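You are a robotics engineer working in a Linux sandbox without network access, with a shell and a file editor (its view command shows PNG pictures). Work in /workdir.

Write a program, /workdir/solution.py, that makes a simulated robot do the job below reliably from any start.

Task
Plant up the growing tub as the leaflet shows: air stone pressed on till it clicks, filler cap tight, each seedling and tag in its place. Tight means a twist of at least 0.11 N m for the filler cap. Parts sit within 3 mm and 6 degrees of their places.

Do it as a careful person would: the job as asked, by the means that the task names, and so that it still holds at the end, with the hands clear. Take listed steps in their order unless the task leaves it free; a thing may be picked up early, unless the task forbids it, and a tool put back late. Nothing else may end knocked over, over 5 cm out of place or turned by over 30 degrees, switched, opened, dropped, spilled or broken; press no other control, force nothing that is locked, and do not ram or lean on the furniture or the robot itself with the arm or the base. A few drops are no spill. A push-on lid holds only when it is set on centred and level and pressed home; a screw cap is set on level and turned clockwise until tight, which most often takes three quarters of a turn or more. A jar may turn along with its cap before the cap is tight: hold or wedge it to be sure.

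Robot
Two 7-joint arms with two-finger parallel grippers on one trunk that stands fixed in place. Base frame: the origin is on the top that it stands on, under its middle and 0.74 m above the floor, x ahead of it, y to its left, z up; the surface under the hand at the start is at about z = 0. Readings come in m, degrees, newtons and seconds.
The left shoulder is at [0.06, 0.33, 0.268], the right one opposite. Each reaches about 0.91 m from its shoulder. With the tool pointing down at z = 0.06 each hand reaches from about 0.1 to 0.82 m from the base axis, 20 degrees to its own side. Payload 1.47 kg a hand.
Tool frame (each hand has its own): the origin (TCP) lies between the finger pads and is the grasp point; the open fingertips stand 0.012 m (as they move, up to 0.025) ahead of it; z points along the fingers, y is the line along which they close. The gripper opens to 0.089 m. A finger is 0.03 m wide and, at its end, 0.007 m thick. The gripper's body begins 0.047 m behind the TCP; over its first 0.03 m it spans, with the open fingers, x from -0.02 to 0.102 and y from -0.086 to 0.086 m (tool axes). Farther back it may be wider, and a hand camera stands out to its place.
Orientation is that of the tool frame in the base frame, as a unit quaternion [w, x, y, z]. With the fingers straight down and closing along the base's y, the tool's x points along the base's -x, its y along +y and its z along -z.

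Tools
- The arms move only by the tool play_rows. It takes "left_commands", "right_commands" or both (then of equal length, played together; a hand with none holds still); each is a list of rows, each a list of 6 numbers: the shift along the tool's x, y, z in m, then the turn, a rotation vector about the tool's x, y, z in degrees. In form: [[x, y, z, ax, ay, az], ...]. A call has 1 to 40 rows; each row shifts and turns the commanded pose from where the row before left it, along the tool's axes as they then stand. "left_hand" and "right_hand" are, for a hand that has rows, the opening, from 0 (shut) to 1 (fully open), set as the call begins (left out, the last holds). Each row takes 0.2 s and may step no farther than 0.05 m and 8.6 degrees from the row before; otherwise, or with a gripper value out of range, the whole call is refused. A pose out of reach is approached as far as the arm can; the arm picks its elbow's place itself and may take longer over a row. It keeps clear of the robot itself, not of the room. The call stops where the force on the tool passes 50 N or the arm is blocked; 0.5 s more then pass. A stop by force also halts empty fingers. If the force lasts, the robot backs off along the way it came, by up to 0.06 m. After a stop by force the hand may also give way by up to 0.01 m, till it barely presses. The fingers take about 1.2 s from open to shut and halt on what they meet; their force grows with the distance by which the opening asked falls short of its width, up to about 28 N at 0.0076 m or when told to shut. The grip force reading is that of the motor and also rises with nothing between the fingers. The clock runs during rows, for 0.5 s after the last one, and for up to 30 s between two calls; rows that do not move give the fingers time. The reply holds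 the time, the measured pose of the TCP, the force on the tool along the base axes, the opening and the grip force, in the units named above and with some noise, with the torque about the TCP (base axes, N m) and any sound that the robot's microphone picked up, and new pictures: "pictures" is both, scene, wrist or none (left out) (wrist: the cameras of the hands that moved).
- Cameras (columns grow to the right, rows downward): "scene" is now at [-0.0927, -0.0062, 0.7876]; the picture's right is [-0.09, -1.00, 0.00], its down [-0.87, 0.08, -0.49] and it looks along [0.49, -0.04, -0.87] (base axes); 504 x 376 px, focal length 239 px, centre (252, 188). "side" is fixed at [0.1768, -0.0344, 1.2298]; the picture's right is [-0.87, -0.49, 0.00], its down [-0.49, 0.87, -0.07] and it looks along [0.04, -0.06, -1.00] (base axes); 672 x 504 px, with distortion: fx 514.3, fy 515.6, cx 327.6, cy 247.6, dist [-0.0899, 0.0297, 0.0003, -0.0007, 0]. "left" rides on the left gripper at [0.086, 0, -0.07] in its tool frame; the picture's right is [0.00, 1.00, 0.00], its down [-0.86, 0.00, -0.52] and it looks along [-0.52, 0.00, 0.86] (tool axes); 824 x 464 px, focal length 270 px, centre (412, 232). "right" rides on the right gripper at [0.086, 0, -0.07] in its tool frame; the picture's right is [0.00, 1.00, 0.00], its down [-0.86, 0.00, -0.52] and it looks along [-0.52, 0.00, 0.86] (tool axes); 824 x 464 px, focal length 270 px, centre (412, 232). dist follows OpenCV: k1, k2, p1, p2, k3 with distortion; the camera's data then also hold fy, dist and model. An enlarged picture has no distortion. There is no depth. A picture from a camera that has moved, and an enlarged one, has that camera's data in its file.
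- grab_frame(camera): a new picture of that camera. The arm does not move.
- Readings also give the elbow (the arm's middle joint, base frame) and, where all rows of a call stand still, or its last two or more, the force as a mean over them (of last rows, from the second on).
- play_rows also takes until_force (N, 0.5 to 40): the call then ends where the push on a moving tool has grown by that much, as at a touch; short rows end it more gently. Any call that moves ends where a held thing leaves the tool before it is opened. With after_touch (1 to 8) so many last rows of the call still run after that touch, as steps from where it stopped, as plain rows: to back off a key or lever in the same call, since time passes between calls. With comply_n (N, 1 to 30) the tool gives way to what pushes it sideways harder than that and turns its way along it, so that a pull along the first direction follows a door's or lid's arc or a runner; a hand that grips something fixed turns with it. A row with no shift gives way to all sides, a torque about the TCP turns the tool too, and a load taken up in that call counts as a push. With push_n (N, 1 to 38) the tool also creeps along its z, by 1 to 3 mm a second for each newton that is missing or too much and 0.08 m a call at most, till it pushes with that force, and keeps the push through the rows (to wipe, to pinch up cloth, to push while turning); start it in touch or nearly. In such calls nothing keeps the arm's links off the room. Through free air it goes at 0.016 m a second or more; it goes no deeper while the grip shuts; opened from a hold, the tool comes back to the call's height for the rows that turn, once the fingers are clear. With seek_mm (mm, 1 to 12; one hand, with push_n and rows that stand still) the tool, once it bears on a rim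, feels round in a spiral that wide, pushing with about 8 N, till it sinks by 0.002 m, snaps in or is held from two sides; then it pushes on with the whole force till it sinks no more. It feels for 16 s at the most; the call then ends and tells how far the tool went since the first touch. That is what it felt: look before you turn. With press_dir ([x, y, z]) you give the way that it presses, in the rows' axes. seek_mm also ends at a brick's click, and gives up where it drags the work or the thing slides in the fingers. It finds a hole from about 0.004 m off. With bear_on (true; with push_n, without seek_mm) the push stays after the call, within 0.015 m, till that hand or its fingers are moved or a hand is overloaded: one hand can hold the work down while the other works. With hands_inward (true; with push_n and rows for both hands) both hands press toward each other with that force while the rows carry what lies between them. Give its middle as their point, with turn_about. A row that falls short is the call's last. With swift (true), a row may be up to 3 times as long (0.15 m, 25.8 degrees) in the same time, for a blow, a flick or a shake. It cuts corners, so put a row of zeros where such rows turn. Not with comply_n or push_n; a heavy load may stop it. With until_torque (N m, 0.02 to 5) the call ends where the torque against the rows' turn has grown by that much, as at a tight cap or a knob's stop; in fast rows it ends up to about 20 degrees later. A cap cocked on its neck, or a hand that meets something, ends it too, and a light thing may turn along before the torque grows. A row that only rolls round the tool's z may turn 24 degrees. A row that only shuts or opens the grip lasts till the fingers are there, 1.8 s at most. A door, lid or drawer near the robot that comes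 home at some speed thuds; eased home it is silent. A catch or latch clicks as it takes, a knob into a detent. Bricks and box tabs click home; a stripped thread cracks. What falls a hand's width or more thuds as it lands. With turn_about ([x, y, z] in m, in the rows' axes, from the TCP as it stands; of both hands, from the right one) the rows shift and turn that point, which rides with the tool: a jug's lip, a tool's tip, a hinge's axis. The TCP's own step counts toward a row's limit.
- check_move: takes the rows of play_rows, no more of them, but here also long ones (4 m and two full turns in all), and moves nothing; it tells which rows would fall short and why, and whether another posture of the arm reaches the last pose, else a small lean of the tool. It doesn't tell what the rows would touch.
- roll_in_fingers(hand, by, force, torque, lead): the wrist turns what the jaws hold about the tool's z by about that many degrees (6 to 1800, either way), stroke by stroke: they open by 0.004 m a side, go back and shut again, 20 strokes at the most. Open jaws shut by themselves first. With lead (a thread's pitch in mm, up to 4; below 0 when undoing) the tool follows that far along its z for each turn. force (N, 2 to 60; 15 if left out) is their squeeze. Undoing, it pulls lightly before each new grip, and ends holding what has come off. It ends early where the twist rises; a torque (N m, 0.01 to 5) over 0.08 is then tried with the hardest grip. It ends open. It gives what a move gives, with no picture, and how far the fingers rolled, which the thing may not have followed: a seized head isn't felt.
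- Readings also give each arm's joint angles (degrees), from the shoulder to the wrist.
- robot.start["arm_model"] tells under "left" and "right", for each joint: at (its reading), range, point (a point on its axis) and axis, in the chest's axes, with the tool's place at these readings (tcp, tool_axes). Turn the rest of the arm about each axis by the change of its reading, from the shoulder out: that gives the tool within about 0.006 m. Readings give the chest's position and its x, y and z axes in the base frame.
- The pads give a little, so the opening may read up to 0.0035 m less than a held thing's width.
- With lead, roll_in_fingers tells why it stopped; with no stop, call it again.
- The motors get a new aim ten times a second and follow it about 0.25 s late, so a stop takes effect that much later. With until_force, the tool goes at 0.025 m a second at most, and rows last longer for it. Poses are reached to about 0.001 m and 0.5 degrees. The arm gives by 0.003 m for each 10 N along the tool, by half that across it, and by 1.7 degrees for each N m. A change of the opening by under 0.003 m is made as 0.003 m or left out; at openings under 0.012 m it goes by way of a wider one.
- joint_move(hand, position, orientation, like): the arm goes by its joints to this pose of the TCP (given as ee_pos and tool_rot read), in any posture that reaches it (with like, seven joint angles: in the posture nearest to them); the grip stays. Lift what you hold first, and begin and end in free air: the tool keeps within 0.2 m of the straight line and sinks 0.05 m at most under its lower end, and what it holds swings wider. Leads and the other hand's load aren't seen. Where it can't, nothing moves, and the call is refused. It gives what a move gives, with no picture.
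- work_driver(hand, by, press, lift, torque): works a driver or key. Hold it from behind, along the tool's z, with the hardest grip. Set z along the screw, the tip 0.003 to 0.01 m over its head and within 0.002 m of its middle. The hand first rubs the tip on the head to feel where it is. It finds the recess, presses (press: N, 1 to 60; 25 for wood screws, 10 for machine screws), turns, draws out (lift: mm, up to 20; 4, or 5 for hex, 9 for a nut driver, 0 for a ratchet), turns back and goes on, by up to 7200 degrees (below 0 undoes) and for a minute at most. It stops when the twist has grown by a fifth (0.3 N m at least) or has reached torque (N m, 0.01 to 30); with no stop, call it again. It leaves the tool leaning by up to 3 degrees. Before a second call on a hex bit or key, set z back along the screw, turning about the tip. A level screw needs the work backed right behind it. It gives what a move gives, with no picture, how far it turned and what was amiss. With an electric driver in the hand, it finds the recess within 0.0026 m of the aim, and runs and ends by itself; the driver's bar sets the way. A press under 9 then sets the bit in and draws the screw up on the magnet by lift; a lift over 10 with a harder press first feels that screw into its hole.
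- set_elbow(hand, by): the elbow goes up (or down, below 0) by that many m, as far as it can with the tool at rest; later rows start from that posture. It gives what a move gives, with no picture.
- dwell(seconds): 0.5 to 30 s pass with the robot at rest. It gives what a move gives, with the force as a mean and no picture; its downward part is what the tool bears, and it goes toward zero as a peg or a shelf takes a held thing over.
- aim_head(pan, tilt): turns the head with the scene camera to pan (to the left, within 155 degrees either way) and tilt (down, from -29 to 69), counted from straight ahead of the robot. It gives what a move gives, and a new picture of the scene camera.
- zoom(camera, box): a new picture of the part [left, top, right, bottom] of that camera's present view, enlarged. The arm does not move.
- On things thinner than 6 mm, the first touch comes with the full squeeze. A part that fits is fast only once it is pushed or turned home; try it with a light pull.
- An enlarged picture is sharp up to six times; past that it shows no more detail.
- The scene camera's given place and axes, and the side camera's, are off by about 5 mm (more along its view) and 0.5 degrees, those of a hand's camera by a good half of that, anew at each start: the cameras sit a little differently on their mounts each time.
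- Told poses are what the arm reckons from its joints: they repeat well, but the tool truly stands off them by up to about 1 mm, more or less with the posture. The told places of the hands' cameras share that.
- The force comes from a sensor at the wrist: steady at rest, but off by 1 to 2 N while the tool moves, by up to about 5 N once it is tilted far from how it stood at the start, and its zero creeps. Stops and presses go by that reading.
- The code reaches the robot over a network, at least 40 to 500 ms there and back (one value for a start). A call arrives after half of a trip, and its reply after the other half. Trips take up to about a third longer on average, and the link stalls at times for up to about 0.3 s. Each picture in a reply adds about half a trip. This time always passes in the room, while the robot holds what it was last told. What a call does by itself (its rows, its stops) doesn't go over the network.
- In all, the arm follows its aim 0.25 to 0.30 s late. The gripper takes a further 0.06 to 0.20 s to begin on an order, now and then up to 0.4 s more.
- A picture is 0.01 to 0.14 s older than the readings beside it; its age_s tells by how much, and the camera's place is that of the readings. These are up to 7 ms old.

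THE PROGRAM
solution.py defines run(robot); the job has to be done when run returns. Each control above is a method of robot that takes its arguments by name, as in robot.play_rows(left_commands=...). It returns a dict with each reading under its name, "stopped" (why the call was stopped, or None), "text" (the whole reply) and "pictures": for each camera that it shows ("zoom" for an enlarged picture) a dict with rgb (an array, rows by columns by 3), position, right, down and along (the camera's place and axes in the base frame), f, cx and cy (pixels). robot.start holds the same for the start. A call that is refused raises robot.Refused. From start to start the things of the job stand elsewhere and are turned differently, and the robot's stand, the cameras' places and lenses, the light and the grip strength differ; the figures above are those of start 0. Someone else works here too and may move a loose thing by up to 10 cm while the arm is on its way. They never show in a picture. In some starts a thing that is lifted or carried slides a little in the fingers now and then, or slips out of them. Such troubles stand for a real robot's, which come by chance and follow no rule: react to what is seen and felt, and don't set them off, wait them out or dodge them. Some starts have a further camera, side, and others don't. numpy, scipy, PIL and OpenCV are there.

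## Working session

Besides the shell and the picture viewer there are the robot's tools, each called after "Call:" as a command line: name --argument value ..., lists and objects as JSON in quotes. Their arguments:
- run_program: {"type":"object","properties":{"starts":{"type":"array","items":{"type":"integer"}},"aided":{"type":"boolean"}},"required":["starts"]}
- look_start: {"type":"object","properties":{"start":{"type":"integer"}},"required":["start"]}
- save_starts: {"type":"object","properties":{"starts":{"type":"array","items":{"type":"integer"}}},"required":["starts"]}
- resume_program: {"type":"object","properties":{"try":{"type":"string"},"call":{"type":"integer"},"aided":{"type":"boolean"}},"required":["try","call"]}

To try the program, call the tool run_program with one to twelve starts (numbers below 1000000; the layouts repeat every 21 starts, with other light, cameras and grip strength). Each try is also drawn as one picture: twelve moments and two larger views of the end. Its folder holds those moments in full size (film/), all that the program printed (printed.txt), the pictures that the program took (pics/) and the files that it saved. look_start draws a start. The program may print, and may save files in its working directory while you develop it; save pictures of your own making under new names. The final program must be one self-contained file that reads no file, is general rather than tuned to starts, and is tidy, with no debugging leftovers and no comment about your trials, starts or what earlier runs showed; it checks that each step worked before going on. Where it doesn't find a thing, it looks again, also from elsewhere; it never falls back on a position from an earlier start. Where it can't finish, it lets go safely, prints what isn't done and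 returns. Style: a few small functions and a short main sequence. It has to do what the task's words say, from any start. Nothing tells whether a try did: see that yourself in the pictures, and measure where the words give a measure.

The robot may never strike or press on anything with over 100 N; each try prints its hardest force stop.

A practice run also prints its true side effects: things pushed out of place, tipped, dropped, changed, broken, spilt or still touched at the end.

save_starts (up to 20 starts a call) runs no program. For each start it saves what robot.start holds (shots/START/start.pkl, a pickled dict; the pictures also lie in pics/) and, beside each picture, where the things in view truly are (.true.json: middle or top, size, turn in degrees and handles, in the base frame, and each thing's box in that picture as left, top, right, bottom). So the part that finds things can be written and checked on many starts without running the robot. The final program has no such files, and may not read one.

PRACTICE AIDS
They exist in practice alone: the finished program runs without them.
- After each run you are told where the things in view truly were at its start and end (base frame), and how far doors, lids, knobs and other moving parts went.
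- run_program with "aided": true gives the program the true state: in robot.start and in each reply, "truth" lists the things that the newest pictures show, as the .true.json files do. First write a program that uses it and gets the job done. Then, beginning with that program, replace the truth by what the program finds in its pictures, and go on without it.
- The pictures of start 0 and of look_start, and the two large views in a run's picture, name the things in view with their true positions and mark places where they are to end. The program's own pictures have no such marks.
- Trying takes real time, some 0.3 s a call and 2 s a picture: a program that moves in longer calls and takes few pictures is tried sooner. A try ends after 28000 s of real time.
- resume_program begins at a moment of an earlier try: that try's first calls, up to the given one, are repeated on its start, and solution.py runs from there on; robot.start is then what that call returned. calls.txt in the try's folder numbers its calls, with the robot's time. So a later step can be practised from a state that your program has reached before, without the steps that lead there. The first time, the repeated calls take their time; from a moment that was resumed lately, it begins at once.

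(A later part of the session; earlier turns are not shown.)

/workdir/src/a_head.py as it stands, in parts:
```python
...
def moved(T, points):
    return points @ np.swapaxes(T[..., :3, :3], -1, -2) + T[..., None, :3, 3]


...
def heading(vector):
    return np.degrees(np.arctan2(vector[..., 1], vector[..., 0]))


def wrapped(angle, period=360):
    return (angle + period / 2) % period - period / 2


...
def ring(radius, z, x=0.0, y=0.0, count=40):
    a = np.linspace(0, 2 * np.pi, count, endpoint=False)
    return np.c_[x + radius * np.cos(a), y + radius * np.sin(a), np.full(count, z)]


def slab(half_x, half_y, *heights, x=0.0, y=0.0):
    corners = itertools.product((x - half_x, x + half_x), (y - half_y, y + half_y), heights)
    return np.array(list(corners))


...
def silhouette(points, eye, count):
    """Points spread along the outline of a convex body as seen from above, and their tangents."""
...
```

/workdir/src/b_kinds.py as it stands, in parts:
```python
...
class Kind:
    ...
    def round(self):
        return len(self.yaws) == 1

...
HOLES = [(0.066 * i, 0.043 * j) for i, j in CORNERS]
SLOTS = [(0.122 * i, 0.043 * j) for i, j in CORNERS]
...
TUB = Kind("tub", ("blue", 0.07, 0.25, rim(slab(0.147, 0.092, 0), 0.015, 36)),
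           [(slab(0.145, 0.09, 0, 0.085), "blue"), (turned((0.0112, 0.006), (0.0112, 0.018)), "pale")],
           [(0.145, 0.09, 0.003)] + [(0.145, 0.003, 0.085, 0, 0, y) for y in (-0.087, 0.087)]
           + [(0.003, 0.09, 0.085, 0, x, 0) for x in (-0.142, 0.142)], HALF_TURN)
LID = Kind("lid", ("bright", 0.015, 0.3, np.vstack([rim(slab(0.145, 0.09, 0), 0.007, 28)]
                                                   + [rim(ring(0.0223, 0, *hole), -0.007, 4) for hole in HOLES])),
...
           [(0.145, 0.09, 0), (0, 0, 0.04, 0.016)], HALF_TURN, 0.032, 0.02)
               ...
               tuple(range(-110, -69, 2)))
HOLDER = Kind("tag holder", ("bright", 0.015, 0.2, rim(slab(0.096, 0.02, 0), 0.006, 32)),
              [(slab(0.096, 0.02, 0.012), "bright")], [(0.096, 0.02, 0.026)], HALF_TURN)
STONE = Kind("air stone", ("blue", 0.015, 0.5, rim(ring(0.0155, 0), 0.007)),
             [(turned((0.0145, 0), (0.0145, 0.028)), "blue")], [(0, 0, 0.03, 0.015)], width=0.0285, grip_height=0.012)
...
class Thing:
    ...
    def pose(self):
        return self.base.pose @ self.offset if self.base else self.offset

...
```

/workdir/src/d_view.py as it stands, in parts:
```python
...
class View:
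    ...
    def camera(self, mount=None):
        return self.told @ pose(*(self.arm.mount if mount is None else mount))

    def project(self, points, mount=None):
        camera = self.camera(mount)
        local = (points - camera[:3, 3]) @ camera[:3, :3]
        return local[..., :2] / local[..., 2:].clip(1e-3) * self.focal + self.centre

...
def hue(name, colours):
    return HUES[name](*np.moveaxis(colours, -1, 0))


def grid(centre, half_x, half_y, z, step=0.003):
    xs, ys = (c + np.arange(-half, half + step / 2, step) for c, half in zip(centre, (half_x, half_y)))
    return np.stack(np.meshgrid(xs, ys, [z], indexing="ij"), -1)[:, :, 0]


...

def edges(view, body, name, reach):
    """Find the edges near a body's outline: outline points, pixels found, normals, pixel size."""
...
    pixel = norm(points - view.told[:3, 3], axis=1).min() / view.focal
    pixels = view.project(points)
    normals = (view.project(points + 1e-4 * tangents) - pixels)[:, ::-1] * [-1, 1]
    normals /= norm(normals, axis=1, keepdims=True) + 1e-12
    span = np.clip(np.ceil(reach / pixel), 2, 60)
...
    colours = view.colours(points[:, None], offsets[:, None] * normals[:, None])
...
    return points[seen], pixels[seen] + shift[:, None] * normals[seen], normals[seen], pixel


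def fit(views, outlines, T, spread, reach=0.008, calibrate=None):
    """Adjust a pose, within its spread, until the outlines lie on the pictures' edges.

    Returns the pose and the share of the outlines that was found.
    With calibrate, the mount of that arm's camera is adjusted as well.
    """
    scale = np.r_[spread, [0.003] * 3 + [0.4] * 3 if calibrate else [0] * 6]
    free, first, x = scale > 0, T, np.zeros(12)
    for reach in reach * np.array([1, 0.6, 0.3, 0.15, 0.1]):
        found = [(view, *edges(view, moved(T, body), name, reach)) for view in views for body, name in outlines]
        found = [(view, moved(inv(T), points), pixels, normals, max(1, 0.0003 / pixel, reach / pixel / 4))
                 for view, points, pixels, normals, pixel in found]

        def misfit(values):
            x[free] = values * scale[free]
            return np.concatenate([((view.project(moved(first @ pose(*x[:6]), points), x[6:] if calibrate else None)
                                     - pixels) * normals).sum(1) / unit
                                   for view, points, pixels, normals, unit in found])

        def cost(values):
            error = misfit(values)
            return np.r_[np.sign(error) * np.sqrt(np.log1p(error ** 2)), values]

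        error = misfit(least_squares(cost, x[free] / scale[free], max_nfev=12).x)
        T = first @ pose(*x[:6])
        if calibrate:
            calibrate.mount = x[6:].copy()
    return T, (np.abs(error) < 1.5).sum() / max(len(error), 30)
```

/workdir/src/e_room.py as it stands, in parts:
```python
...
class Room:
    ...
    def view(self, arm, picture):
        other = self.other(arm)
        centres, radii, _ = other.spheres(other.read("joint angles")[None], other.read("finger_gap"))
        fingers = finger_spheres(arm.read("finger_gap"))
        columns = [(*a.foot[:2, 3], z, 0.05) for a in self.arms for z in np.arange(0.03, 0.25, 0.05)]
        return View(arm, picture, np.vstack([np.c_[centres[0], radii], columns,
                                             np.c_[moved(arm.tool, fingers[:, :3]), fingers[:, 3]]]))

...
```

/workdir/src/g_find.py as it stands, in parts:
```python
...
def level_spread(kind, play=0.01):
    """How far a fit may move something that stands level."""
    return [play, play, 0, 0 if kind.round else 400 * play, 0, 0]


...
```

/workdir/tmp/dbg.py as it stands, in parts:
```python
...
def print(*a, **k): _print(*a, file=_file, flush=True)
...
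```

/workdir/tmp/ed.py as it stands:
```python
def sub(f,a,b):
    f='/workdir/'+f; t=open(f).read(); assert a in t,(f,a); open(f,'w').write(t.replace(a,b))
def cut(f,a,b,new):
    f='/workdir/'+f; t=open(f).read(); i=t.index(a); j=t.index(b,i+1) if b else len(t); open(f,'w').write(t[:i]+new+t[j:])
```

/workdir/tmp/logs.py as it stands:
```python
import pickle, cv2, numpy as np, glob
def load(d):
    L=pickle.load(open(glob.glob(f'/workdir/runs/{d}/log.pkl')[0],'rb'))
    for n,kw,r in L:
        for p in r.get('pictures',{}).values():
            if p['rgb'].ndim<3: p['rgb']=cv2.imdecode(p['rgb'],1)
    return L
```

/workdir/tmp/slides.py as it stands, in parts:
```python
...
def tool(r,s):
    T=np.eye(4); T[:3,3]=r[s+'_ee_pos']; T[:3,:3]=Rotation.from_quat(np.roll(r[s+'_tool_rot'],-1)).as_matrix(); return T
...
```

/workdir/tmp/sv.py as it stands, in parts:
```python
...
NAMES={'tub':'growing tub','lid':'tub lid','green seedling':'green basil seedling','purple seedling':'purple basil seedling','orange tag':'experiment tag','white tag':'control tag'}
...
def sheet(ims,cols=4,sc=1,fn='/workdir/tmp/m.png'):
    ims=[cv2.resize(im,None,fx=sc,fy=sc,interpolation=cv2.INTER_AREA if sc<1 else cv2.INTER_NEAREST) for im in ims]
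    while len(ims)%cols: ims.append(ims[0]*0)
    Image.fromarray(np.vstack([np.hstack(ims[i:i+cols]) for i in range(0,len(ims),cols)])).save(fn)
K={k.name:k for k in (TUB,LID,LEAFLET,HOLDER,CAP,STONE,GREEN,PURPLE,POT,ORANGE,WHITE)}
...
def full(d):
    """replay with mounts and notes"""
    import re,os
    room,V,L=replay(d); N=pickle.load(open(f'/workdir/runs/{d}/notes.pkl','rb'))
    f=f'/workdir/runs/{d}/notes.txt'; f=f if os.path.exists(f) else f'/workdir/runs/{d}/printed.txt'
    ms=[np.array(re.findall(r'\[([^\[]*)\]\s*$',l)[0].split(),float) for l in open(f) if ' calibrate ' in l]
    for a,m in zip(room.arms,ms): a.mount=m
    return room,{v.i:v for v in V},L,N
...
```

```bash
cd /workdir/tmp && cat > e1.py <<'E'
from ed import *
cut('src/d_view.py','def edges(','def fit(','''def edges(view, body, name, reach):
    """Find the edges near a body's outline: outline points, pixels found, normals, pixel size."""
    count = int(np.clip(norm(np.ptp(body, axis=0)) / 0.001, 24, 120))
    points, tangents = silhouette(body, view.camera()[:3, 3], count)
    pixel = norm(points - view.told[:3, 3], axis=1).min() / view.focal
    pixels = view.project(points)
    normals = (view.project(points + 1e-4 * tangents) - pixels)[:, ::-1] * [-1, 1]
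    normals /= norm(normals, axis=1, keepdims=True) + 1e-12
    span = np.clip(np.ceil(reach / pixel), 2, 60)
    offsets = np.arange(-span - 2, span + 2.1, 0.5)
    colours = view.colours(points[:, None], offsets[:, None] * normals[:, None])
    seen = np.isfinite(colours).all((1, 2))
    steps = colours[seen, 1:-7] - colours[seen, 7:-1]
    slope = hue(name, steps) if name else norm(steps, axis=2)
    peak = (slope * (1 - 0.3 * (offsets[4:-4] / span) ** 2)).argmax(1)
    light = np.exp(2 * np.take_along_axis(colours[seen], (peak[:, None] + np.arange(9))[..., None], 1))
    gains = (np.diff(light, axis=1) * (light[:, -1:] - light[:, :1])).sum(2).clip(1e-12)
    shift = offsets[peak] + gains @ np.arange(0.25, 4, 0.5) / gains.sum(1)
    shift[slope.max(1) < 0.1] = 99
    return points[seen], pixels[seen] + shift[:, None] * normals[seen], normals[seen], pixel


''')
sub('src/b_kinds.py','''           [(slab(0.145, 0.09, 0.0135), "bright")] + [(ring(0.0223, 0.0135, *hole), "dark") for hole in HOLES],''',
'''           [(slab(0.145, 0.09, 0.014), "bright")] + [(ring(0.0223, 0.014, *hole), "dark") for hole in HOLES]
           + [(slab(0.0075, 0.0016, 0.029, x=x, y=y), "dark") for x, y in SLOTS],''')
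E
python3 e1.py; cat > ev.py <<'E'
from sv import *
import collections
np.set_printoptions(precision=1,suppress=True,linewidth=160)
TN=dict(NAMES)
def err(kind,T,tr):
    X=[t for t in tr if t['name']==TN.get(kind.name,kind.name)]
    if not X: return None
    c=(T@pose(0,.008*(kind is TUB),kind.height/2))[:3,3]; t=min(X,key=lambda t:norm(c-t['centre']))
    return np.r_[(c-t['centre'])*1e3,0 if kind.round else wrapped(heading(T[:3,0])-t['yaw'],180)],t
def prepared(d):
    room,V,L,N=full(d)
    for a in room.arms:
        own=[v for v in V.values() if v.arm is a][1:6]; a.grey=np.nanmedian([v.colours(grid((.25,.3*a.foot[1,3]),.2,.33,0,.01)) for v in own],axis=(0,1,2))
    lo=0
    cal=[n for n in N if n[1]=='calibrate']; first=cal[0][0]-24
    for a,(i,w,n,P,T) in zip(room.arms,cal):
        vs=[v for j,v in V.items() if 0<j<=i and v.arm is a]; old=a.mount.copy(); a.mount=np.zeros(6)
        T,sh=fit(vs,K[n].outlines,T,level_spread(K[n]),.01,a); a.old=old
    return room,V,L,N
if __name__=='__main__':
  R=collections.defaultdict(list)
  for s in (2,4,6,11,13):
    room,V,L,N=prepared(f'018_start{s}')
    print(s,[(a.old*[1e3,1e3,1e3,1,1,1],a.mount*[1e3,1e3,1e3,1,1,1]) for a in room.arms])
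    npots=0
    for i,w,n,P,T in N:
        if i not in V or w=='short' or i>690 or 'holder' in n: continue
        k=K[n]; v=V[i]; outl=k.outlines; vs=[v]
        if i-3 in V and any(j==i-3 and m==n and x==w for j,x,m,_,_ in N) and w=='locate': vs=[V[i-3],v]
        if k is LID and s==6 and i>340: outl=outl[:1]+outl[5:]
        if k is TUB and any(t['name']=='air stone' and .03<t['centre'][2]<.036 for t in v.truth): outl=[outl[0],(moved(pose(z=.018),STONE.outlines[0][0]),None)]
        if w=='in hand':
            g=inv(P)@v.tool; T2,sh=fit([v],[(moved(inv(g),b),None) for b,nm in outl],v.tool,[.002,.001,.002,1*(k is LID),1,0],.005); T2=T2@inv(g)
        else: T2,sh=fit(vs,outl,P,level_spread(k),.01)
        e=err(k,T2,v.truth); e0=err(k,T,v.truth)
        if e and norm(e[0][:2])<30:
            Rz=v.tool[:3,:3]*[1,1,1]; a=np.radians(heading(v.tool[:3,0])); M=np.array([[np.cos(a),np.sin(a),0,0],[-np.sin(a),np.cos(a),0,0],[0,0,1,0],[0,0,0,1]])
            R[w,n,len(vs),round(v.tool[2,3],2)==.25].append(np.r_[M@e0[0],M@e[0],sh*10])
  for k in sorted(R): A=np.array(R[k]); print(k,len(A),'old',A[:,:4].mean(0),A[:,:4].std(0),'new',A[:,4:8].mean(0),A[:,4:8].std(0),'max',np.abs(A[:,4:8]).max(0),'share',A[:,8].min().round(1))
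E
time python3 ev.py
```

```text
2 [(array([ 1.4,  1.4, -0.7, -0.1,  0.1,  0.2]), array([ 1.6,  1.4, -0.3, -0.1,  0. ,  0.2])), (array([-2.1, -3.2, -3.7,  0.1, -0.3, -0.2]), array([-1.8, -3.1, -3.5,  0. , -0.4, -0.2]))]
4 [(array([ 4.6,  0.8, -5.2,  0.1, -0.2,  0.3]), array([ 4.1,  0.3, -4.9, -0. , -0.1,  0.1])), (array([-1.3, -0.4, -3.1,  0. ,  0.3, -0. ]), array([-0.4, -0.1, -2.1,  0.1,  0.1, -0.1]))]
6 [(array([-0.4,  3.3, -2.9,  0.1, -0.2,  0.3]), array([-0.8,  3.2, -2.3,  0.1, -0.1,  0.3])), (array([-0. , -1.1, -1.2,  0.2,  0. ,  0.2]), array([ 0.8, -1.1, -0.8,  0.3, -0.2,  0.1]))]
11 [(array([ 2.5, -1.7, -4.3,  0.2, -0.2, -0.3]), array([ 2.6, -1.6, -4.3,  0.2, -0.2, -0.3])), (array([-2.6,  1.2, -4.3,  0.1, -0.3,  0.2]), array([-2.5, -0.1, -4.1,  0.1, -0.3, -0.1]))]
13 [(array([ 2.6, -0.5, -3.9, -0.2, -0.4, -0.2]), array([ 1.7, -0.3, -3.1, -0.4, -0.2, -0.2])), (array([-1.6,  2.8, -0.9,  0.4,  0. ,  0.4]), array([-0.8,  2.6, -0.1,  0.4, -0.1,  0.2]))]
('check', 'air stone', 1, np.True_) 8 old [ 0.1 -0.5 -0.   0. ] [1.  0.3 0.  0. ] new [-0.7 -0.1 -0.   0. ] [0.6 0.4 0.  0. ] max [1.9 0.9 0.  0. ] share 6.3
('check', 'filler cap', 1, np.True_) 3 old [ 0.9 -0.   0.   0. ] [0.5 0.3 0.  0. ] new [0.4 0.1 0.  0. ] [0.5 0.3 0.  0. ] max [1.1 0.4 0.  0. ] share 7.0
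('check', 'green seedling', 1, np.True_) 2 old [ 5.4 -1.4 -0.   0. ] [1.4 0.9 0.  0. ] new [ 4.4 -4.4 -0.   0. ] [0.3 1.8 0.  0. ] max [4.6 6.1 0.  0. ] share 4.4
('check', 'lid', 1, np.True_) 3 old [ 0.8  0.  -0.   0.3] [0.3 0.3 0.  0.3] new [-0.  -0.  -0.   0.2] [0.5 0.6 0.  0.1] max [0.7 0.8 0.  0.4] share 9.6
('check', 'net pot', 1, np.True_) 5 old [ 0.  -0.3  0.   0. ] [0.5 0.3 0.  0. ] new [ 1.1 -0.7  0.   0. ] [3.1 0.7 0.  0. ] max [7.3 2.1 0.  0. ] share 4.7
('check', 'purple seedling', 1, np.True_) 2 old [-1.8 -5.5  0.   0. ] [1.6 1.2 0.  0. ] new [ 2.9 -0.9  0.   0. ] [2.6 5.6 0.  0. ] max [5.5 6.5 0.  0. ] share 5.6
('in hand', 'air stone', 1, np.False_) 9 old [-0.1  0.   1.9  0. ] [1.4 0.7 1.3 0. ] new [-1.  -0.   1.2  0. ] [0.9 0.4 0.8 0. ] max [2.8 0.8 2.3 0. ] share 8.0
('in hand', 'air stone', 1, np.True_) 9 old [-0.2 -0.   1.3  0. ] [1.4 0.7 1.1 0. ] new [-1.  -0.1  0.9  0. ] [0.5 0.5 0.9 0. ] max [1.8 1.  1.9 0. ] share 7.6
('in hand', 'filler cap', 1, np.False_) 19 old [-0.6 -0.6  1.   0. ] [0.6 0.7 0.5 0. ] new [-0.7 -0.6  1.1  0. ] [0.6 0.5 0.5 0. ] max [2.  1.6 1.9 0. ] share 9.1
('in hand', 'filler cap', 1, np.True_) 19 old [-0.5 -0.6  0.9  0. ] [0.7 0.6 0.6 0. ] new [-0.7 -0.6  1.   0. ] [0.5 0.5 0.5 0. ] max [1.6 1.5 2.2 0. ] share 9.1
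('in hand', 'green seedling', 1, np.False_) 2 old [-1.1 -0.4  1.   0. ] [0.4 0.  0.5 0. ] new [-0.9 -0.3  1.   0. ] [0.3 0.  0.3 0. ] max [1.1 0.3 1.3 0. ] share 8.1
('in hand', 'green seedling', 1, np.True_) 2 old [-1.4 -0.6  0.8  0. ] [0.5 0.1 0.2 0. ] new [-1.5 -0.4  1.1  0. ] [0.6 0.1 0.1 0. ] max [2.1 0.5 1.2 0. ] share 9.1
('in hand', 'lid', 1, np.False_) 23 old [ 0.1 -0.4  2.   0. ] [0.7 0.7 0.9 0.3] new [ 0.  -0.3  1.2  0.1] [0.7 0.5 0.8 0.3] max [1.4 1.3 2.2 0.6] share 8.5
('in hand', 'lid', 1, np.True_) 23 old [ 0.2 -0.6  1.9  0. ] [0.6 0.5 0.9 0.2] new [ 0.  -0.5  1.1  0.1] [0.6 0.4 0.8 0.2] max [1.  1.3 2.2 0.5] share 9.1
('in hand', 'net pot', 1, np.False_) 5 old [-4.3 -0.4 -1.1  0. ] [1.3 0.5 1.4 0. ] new [-3.9 -0.5 -0.8  0. ] [0.6 0.3 1.2 0. ] max [4.7 1.1 1.8 0. ] share 7.7
('in hand', 'net pot', 1, np.True_) 5 old [-5.2 -0.1 -2.3  0. ] [0.6 0.3 2.1 0. ] new [-4.2 -0.2 -1.3  0. ] [0.5 0.1 1.7 0. ] max [5.1 0.4 2.6 0. ] share 7.7
('in hand', 'orange tag', 1, np.False_) 8 old [-0.4  0.   0.6 -0.1] [4.8 0.4 3.  0.2] new [-1.1 -0.3 -0.4 -0.1] [1.7 0.4 1.2 0.2] max [3.1 0.8 2.  0.4] share 8.8
('in hand', 'orange tag', 1, np.True_) 8 old [-3.3  0.1 -0.6  0.1] [1.7 0.1 1.6 0.2] new [-1.9 -0.3  0.4  0.1] [1.  0.1 0.5 0.2] max [3.1 0.4 0.9 0.5] share 8.6
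('in hand', 'purple seedling', 1, np.False_) 2 old [0.7 0.2 4.3 0. ] [2.9 0.3 2.3 0. ] new [-1.9 -0.2  2.   0. ] [0.2 0.3 0.5 0. ] max [2.1 0.5 2.6 0. ] share 8.4
('in hand', 'purple seedling', 1, np.True_) 2 old [-2.1 -0.2  0.5  0. ] [0.1 0.1 0.1 0. ] new [-1.6 -0.4  1.5  0. ] [0.4 0.1 0.1 0. ] max [2.  0.5 1.6 0. ] share 9.1
('locate', 'air stone', 1, np.True_) 10 old [-0.4 -0.2  0.   0. ] [0.8 0.5 0.  0. ] new [-0.6  0.   0.   0. ] [0.8 0.6 0.  0. ] max [2.4 1.2 0.  0. ] share 5.7
('locate', 'air stone', 2, np.False_) 9 old [-1.3 -0.2  0.   0. ] [0.7 0.6 0.  0. ] new [-1.4 -0.   0.   0. ] [0.7 0.5 0.  0. ] max [2.3 0.8 0.  0. ] share 7.5
('locate', 'filler cap', 1, np.True_) 11 old [-0.1  0.3  0.   0. ] [0.7 0.4 0.  0. ] new [-0.4  0.2  0.   0. ] [0.7 0.3 0.  0. ] max [1.8 0.6 0.  0. ] share 8.0
('locate', 'filler cap', 2, np.False_) 11 old [-0.7 -0.3  0.   0. ] [0.6 0.5 0.  0. ] new [-1.  -0.2  0.   0. ] [0.6 0.4 0.  0. ] max [1.9 0.9 0.  0. ] share 8.4
('locate', 'green seedling', 1, np.True_) 2 old [-0.2 -0.2  0.   0. ] [0.2 0.4 0.  0. ] new [-0.3 -0.2  0.   0. ] [0.2 0.4 0.  0. ] max [0.4 0.5 0.  0. ] share 8.4
('locate', 'green seedling', 2, np.False_) 2 old [-0.8 -0.3  0.   0. ] [0.  0.4 0.  0. ] new [-0.9 -0.2  0.   0. ] [0.  0.4 0.  0. ] max [0.9 0.6 0.  0. ] share 8.4
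('locate', 'lid', 1, np.True_) 43 old [ 0.5 -0.7 -0.   0.2] [0.7 0.9 0.  0.3] new [-0.1 -0.4 -0.   0.2] [0.5 0.5 0.  0.2] max [1.2 1.6 0.  0.6] share 8.1
('locate', 'lid', 2, np.False_) 34 old [ 0.4 -0.7 -0.   0.2] [0.6 0.8 0.  0.4] new [-0.2 -0.5 -0.   0.1] [0.6 0.6 0.  0.2] max [1.3 1.9 0.  0.6] share 6.9
('locate', 'net pot', 1, np.True_) 5 old [ 0.9 -0.2  0.   0. ] [0.6 0.3 0.  0. ] new [ 0.2 -0.3  0.   0. ] [0.5 0.5 0.  0. ] max [0.9 1.3 0.  0. ] share 6.7
('locate', 'net pot', 2, np.False_) 5 old [-0.6 -0.1  0.   0. ] [0.4 0.4 0.  0. ] new [-0.9 -0.2  0.   0. ] [0.3 0.5 0.  0. ] max [1.2 1.2 0.  0. ] share 4.2
('locate', 'purple seedling', 1, np.True_) 2 old [-0.9  0.5  0.   0. ] [0.3 0.1 0.  0. ] new [-0.9  0.5  0.   0. ] [0.2 0.1 0.  0. ] max [1.1 0.7 0.  0. ] share 8.6
('locate', 'purple seedling', 2, np.False_) 2 old [-1.8  0.4  0.   0. ] [0.4 0.1 0.  0. ] new [-1.7  0.3  0.   0. ] [0.3 0.1 0.  0. ] max [2.  0.4 0.  0. ] share 8.4
('locate', 'tub', 1, np.True_) 20 old [-2.4 -0.6 -0.5 -0.1] [3.9 1.8 0.  0.6] new [ 0.   0.1 -0.5 -0. ] [0.4 0.4 0.  0.5] max [0.7 0.8 0.5 0.8] share 8.2
('locate', 'tub', 2, np.False_) 5 old [-0.5  0.1 -0.5 -0.1] [0.4 0.3 0.  0.4] new [-0.3  0.1 -0.5 -0.2] [0.3 0.4 0.  0.4] max [0.5 0.6 0.5 0.7] share 7.7
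('locate', 'tub', 2, np.True_) 3 old [ 0.6 -0.2 -0.5  0.2] [0.4 0.5 0.  0.3] new [ 0.1 -0.2 -0.5  0.1] [0.3 0.3 0.  0.4] max [0.5 0.6 0.5 0.6] share 9.6
real	1m6.577s
user	1m14.680s
sys	0m3.132s
```

```bash
cd /workdir/tmp && cat > v4.py <<'E'
from sv import *
room,V,L,N=full('018_start6')
ims=[]
for i,n in ((336,'net pot'),(339,'net pot'),(400,'net pot'),(466,'green seedling'),(532,'orange tag'),(544,'orange tag'),(100,'air stone'),(267,'filler cap')):
    P=[P for j,w,m,P,T in N if j==i and m==n][0]
    v=V[i]; c=v.project((P@pose(z=K[n].height/2))[None,:3,3])[0].astype(int)
    im=(np.exp(v.layers[...,:3])-8).clip(0,255); im=(255*(im/255)**.6).astype(np.uint8)
    im=cv2.resize(im[c[1]-80:c[1]+80,c[0]-80:c[0]+80],None,fx=2.5,fy=2.5,interpolation=cv2.INTER_CUBIC)
    for body,name in K[n].outlines:
        for q in (v.project(silhouette(moved(P,body),v.camera()[:3,3],60)[0])-c+80.5)*2.5: cv2.circle(im,tuple(map(int,q)),1,(0,255,0),-1)
    ims.append(im)
sheet(ims,4,1)
print({t['name']:(t['size'],t['foot_top_z']) for t in V[6].truth+V[10].truth+L[0][2]['truth']} if 6 in V and 10 in V else {t['name']:(t['size'],t['foot_top_z']) for t in L[0][2]['truth']})
print({t['name']:(t['size'],t['foot_top_z']) for t in V[532].truth})
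E
python3 v4.py
```

```text
{'growing tub': ([0.29, 0.196, 0.085], [0.0, 0.085]), 'tub lid': ([0.29, 0.18, 0.04], [0.0, 0.04]), 'net pot': ([0.052, 0.049, 0.036], [0.0, 0.036]), 'green basil seedling': ([0.035, 0.035, 0.078], [0.0, 0.078]), 'control tag': ([0.03, 0.002, 0.068], [0.012, 0.08]), 'experiment tag': ([0.03, 0.002, 0.068], [0.012, 0.08]), 'purple basil seedling': ([0.035, 0.035, 0.078], [0.0, 0.078]), 'air stone': ([0.029, 0.029, 0.03], [0.0, 0.03]), 'filler cap': ([0.04, 0.04, 0.018], [0.0, 0.018])}
{'growing tub': ([0.29, 0.196, 0.085], [0.0, 0.085]), 'tub lid': ([0.29, 0.18, 0.04], [0.075, 0.115]), 'net pot': ([0.052, 0.049, 0.036], [0.063, 0.099]), 'green basil seedling': ([0.035, 0.035, 0.078], [0.066, 0.144]), 'control tag': ([0.03, 0.002, 0.068], [0.012, 0.08]), 'experiment tag': ([0.03, 0.002, 0.068], [0.012, 0.08]), 'purple basil seedling': ([0.035, 0.035, 0.078], [0.066, 0.144]), 'air stone': ([0.029, 0.029, 0.03], [0.018, 0.048]), 'filler cap': ([0.04, 0.04, 0.018], [0.1, 0.118])}
```

View /workdir/tmp/m.png

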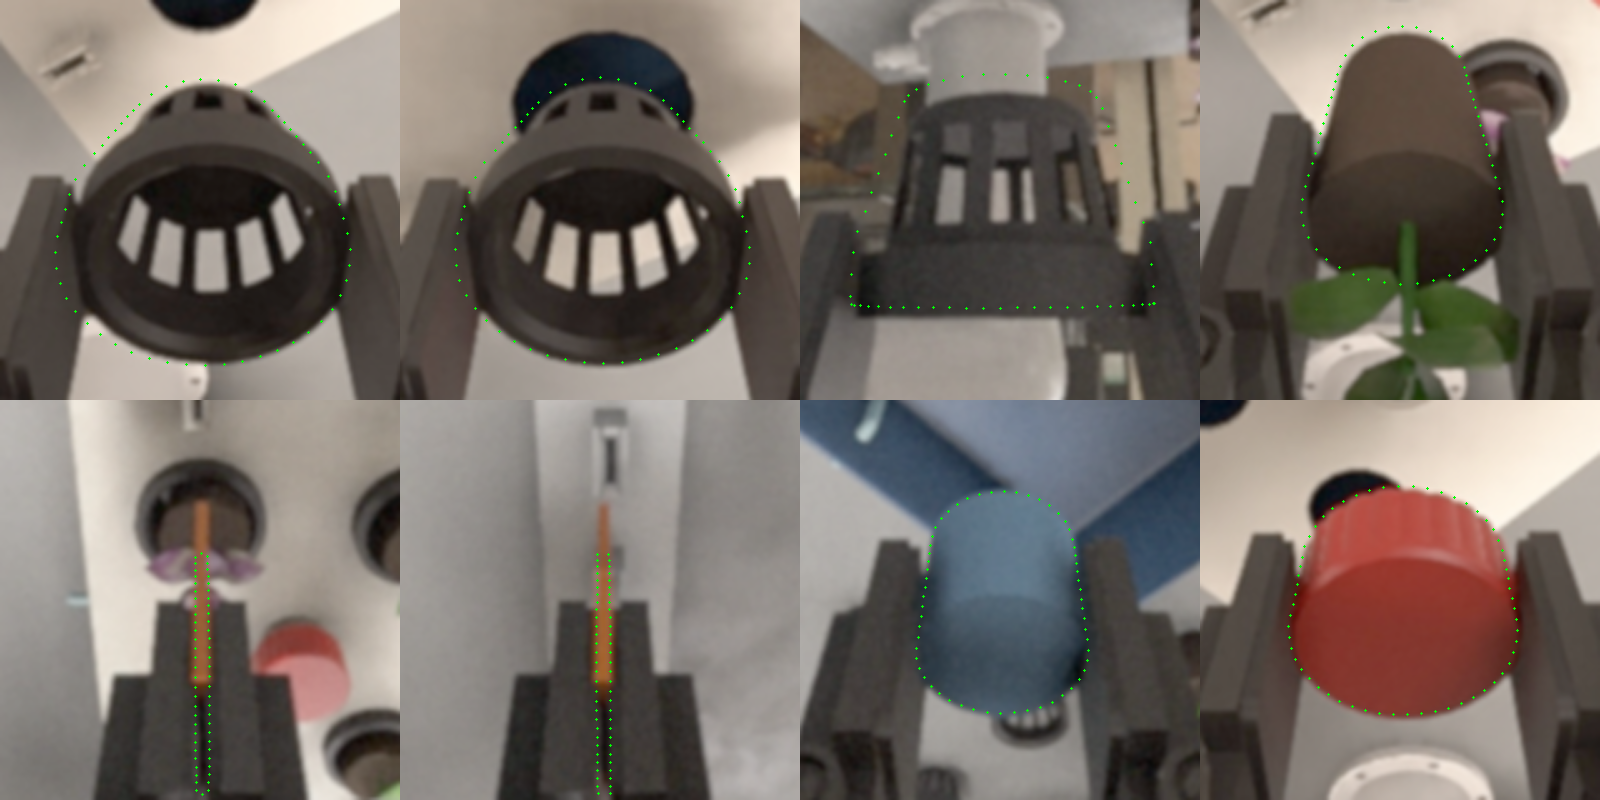

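```bash
cd /workdir/tmp && cat > b4.py <<'E'
from ev import *
np.set_printoptions(precision=2,suppress=True,linewidth=160)
# holder dims
room,V,L,N=prepared('018_start6')
I=[(j,T) for j,w,n,P,T in N if n=='tag holder']; vs=[V[j] for j,T in I]+[v for j,v in V.items() if 0<j<20 and v.arm is room.arms[1]]
for hx in (.094,.096,.098,.1):
  for top in (.012,):
    for hy in (.019,.020,.021):
        T,sh=fit(vs,[(slab(hx,hy,top),'bright')],I[0][1],[.01,.01,.003,4,0,0],.006)
        e=np.concatenate([((v.project(P)-px)*n).sum(1) for v in vs for P,px,n,_ in [edges(v,moved(T,slab(hx,hy,top)),'bright',.002)]])
        print(hx,hy,T[:3,3]*1e3,heading(T[:3,0]).round(1),round(sh,2),(np.abs(e)<.7).mean().round(2))
# tub shrink
for shrink,top in ((0,.085),(.0005,.085),(0,.084),(.0003,.0845)):
    TUB.outlines[0]=(slab(.145-shrink,.09-shrink,0,top),'blue'); R=collections.defaultdict(list); M=[]
    for s in (2,4,11,13):
        room,V,L,N=prepared(f'018_start{s}'); M+=[a.mount[2]*1e3 for a in room.arms]; c=collections.Counter()
        for i,w,n,P,T in N:
            if w=='in hand' and n in('lid','filler cap','air stone') and c[n]<2:
                c[n]+=1; k=K[n]; v=V[i]; g=inv(P)@v.tool; T2,sh=fit([v],[(moved(inv(g),b),None) for b,nm in k.outlines],v.tool,[.002,.001,.002,1*(k is LID),1,0],.005); e=err(k,T2@inv(g),v.truth)[0]
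                R[n].append([e[:3]@v.tool[:3,0],e[2]])
    print(shrink,top,np.mean(M),{n:(np.mean(r,0),np.std(r,0)) for n,r in R.items()})
E
time python3 b4.py
```

```text
0.094 0.019 [ 455.67 -241.26   25.23] -90.2 0.63 0.38
0.094 0.02 [ 455.59 -245.36   13.94] -90.2 0.79 0.43
0.094 0.021 [ 455.55 -248.46    4.79] -90.2 0.91 0.69
0.096 0.019 [ 455.68 -243.24   25.37] -90.2 0.63 0.38
0.096 0.02 [ 455.62 -246.85   15.55] -90.2 0.79 0.45
0.096 0.021 [ 455.54 -250.23    5.23] -90.2 0.87 0.66
0.098 0.019 [ 455.69 -248.23   26.03] -90.2 0.64 0.4
0.098 0.02 [ 455.62 -248.62   16.07] -90.1 0.79 0.46
0.098 0.021 [ 455.54 -252.      6.2 ] -90.2 0.86 0.64
0.1 0.019 [ 455.68 -247.24   25.28] -90.2 0.63 0.39
0.1 0.02 [ 455.61 -250.67   15.95] -90.2 0.78 0.45
0.1 0.021 [ 455.53 -254.02    6.23] -90.2 0.84 0.63
0 0.085 -2.7997208071784856 {'air stone': (array([-0.99,  0.65]), array([0.73, 0.99])), 'lid': (array([-0.26,  1.31]), array([0.46, 0.78])), 'filler cap': (array([-0.81,  1.46]), array([0.13, 0.39]))}
0.0005 0.085 -2.0333087362647886 {'air stone': (array([-1.19,  0.29]), array([0.8 , 0.83])), 'lid': (array([-0.57,  0.71]), array([0.63, 0.48])), 'filler cap': (array([-1.14,  0.8 ]), array([0.13, 0.6 ]))}
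0 0.084 -2.02781893257312 {'air stone': (array([-0.88,  0.02]), array([0.71, 0.76])), 'lid': (array([-0.26,  0.54]), array([0.45, 0.39])), 'filler cap': (array([-0.76,  0.52]), array([0.12, 0.51]))}
0.0003 0.0845 -1.9600870829243742 {'air stone': (array([-1.07,  0.12]), array([0.75, 0.76])), 'lid': (array([-0.45,  0.58]), array([0.55, 0.43])), 'filler cap': (array([-0.99,  0.63]), array([0.14, 0.53]))}
real	1m39.690s
user	2m8.251s
sys	0m3.848s
```

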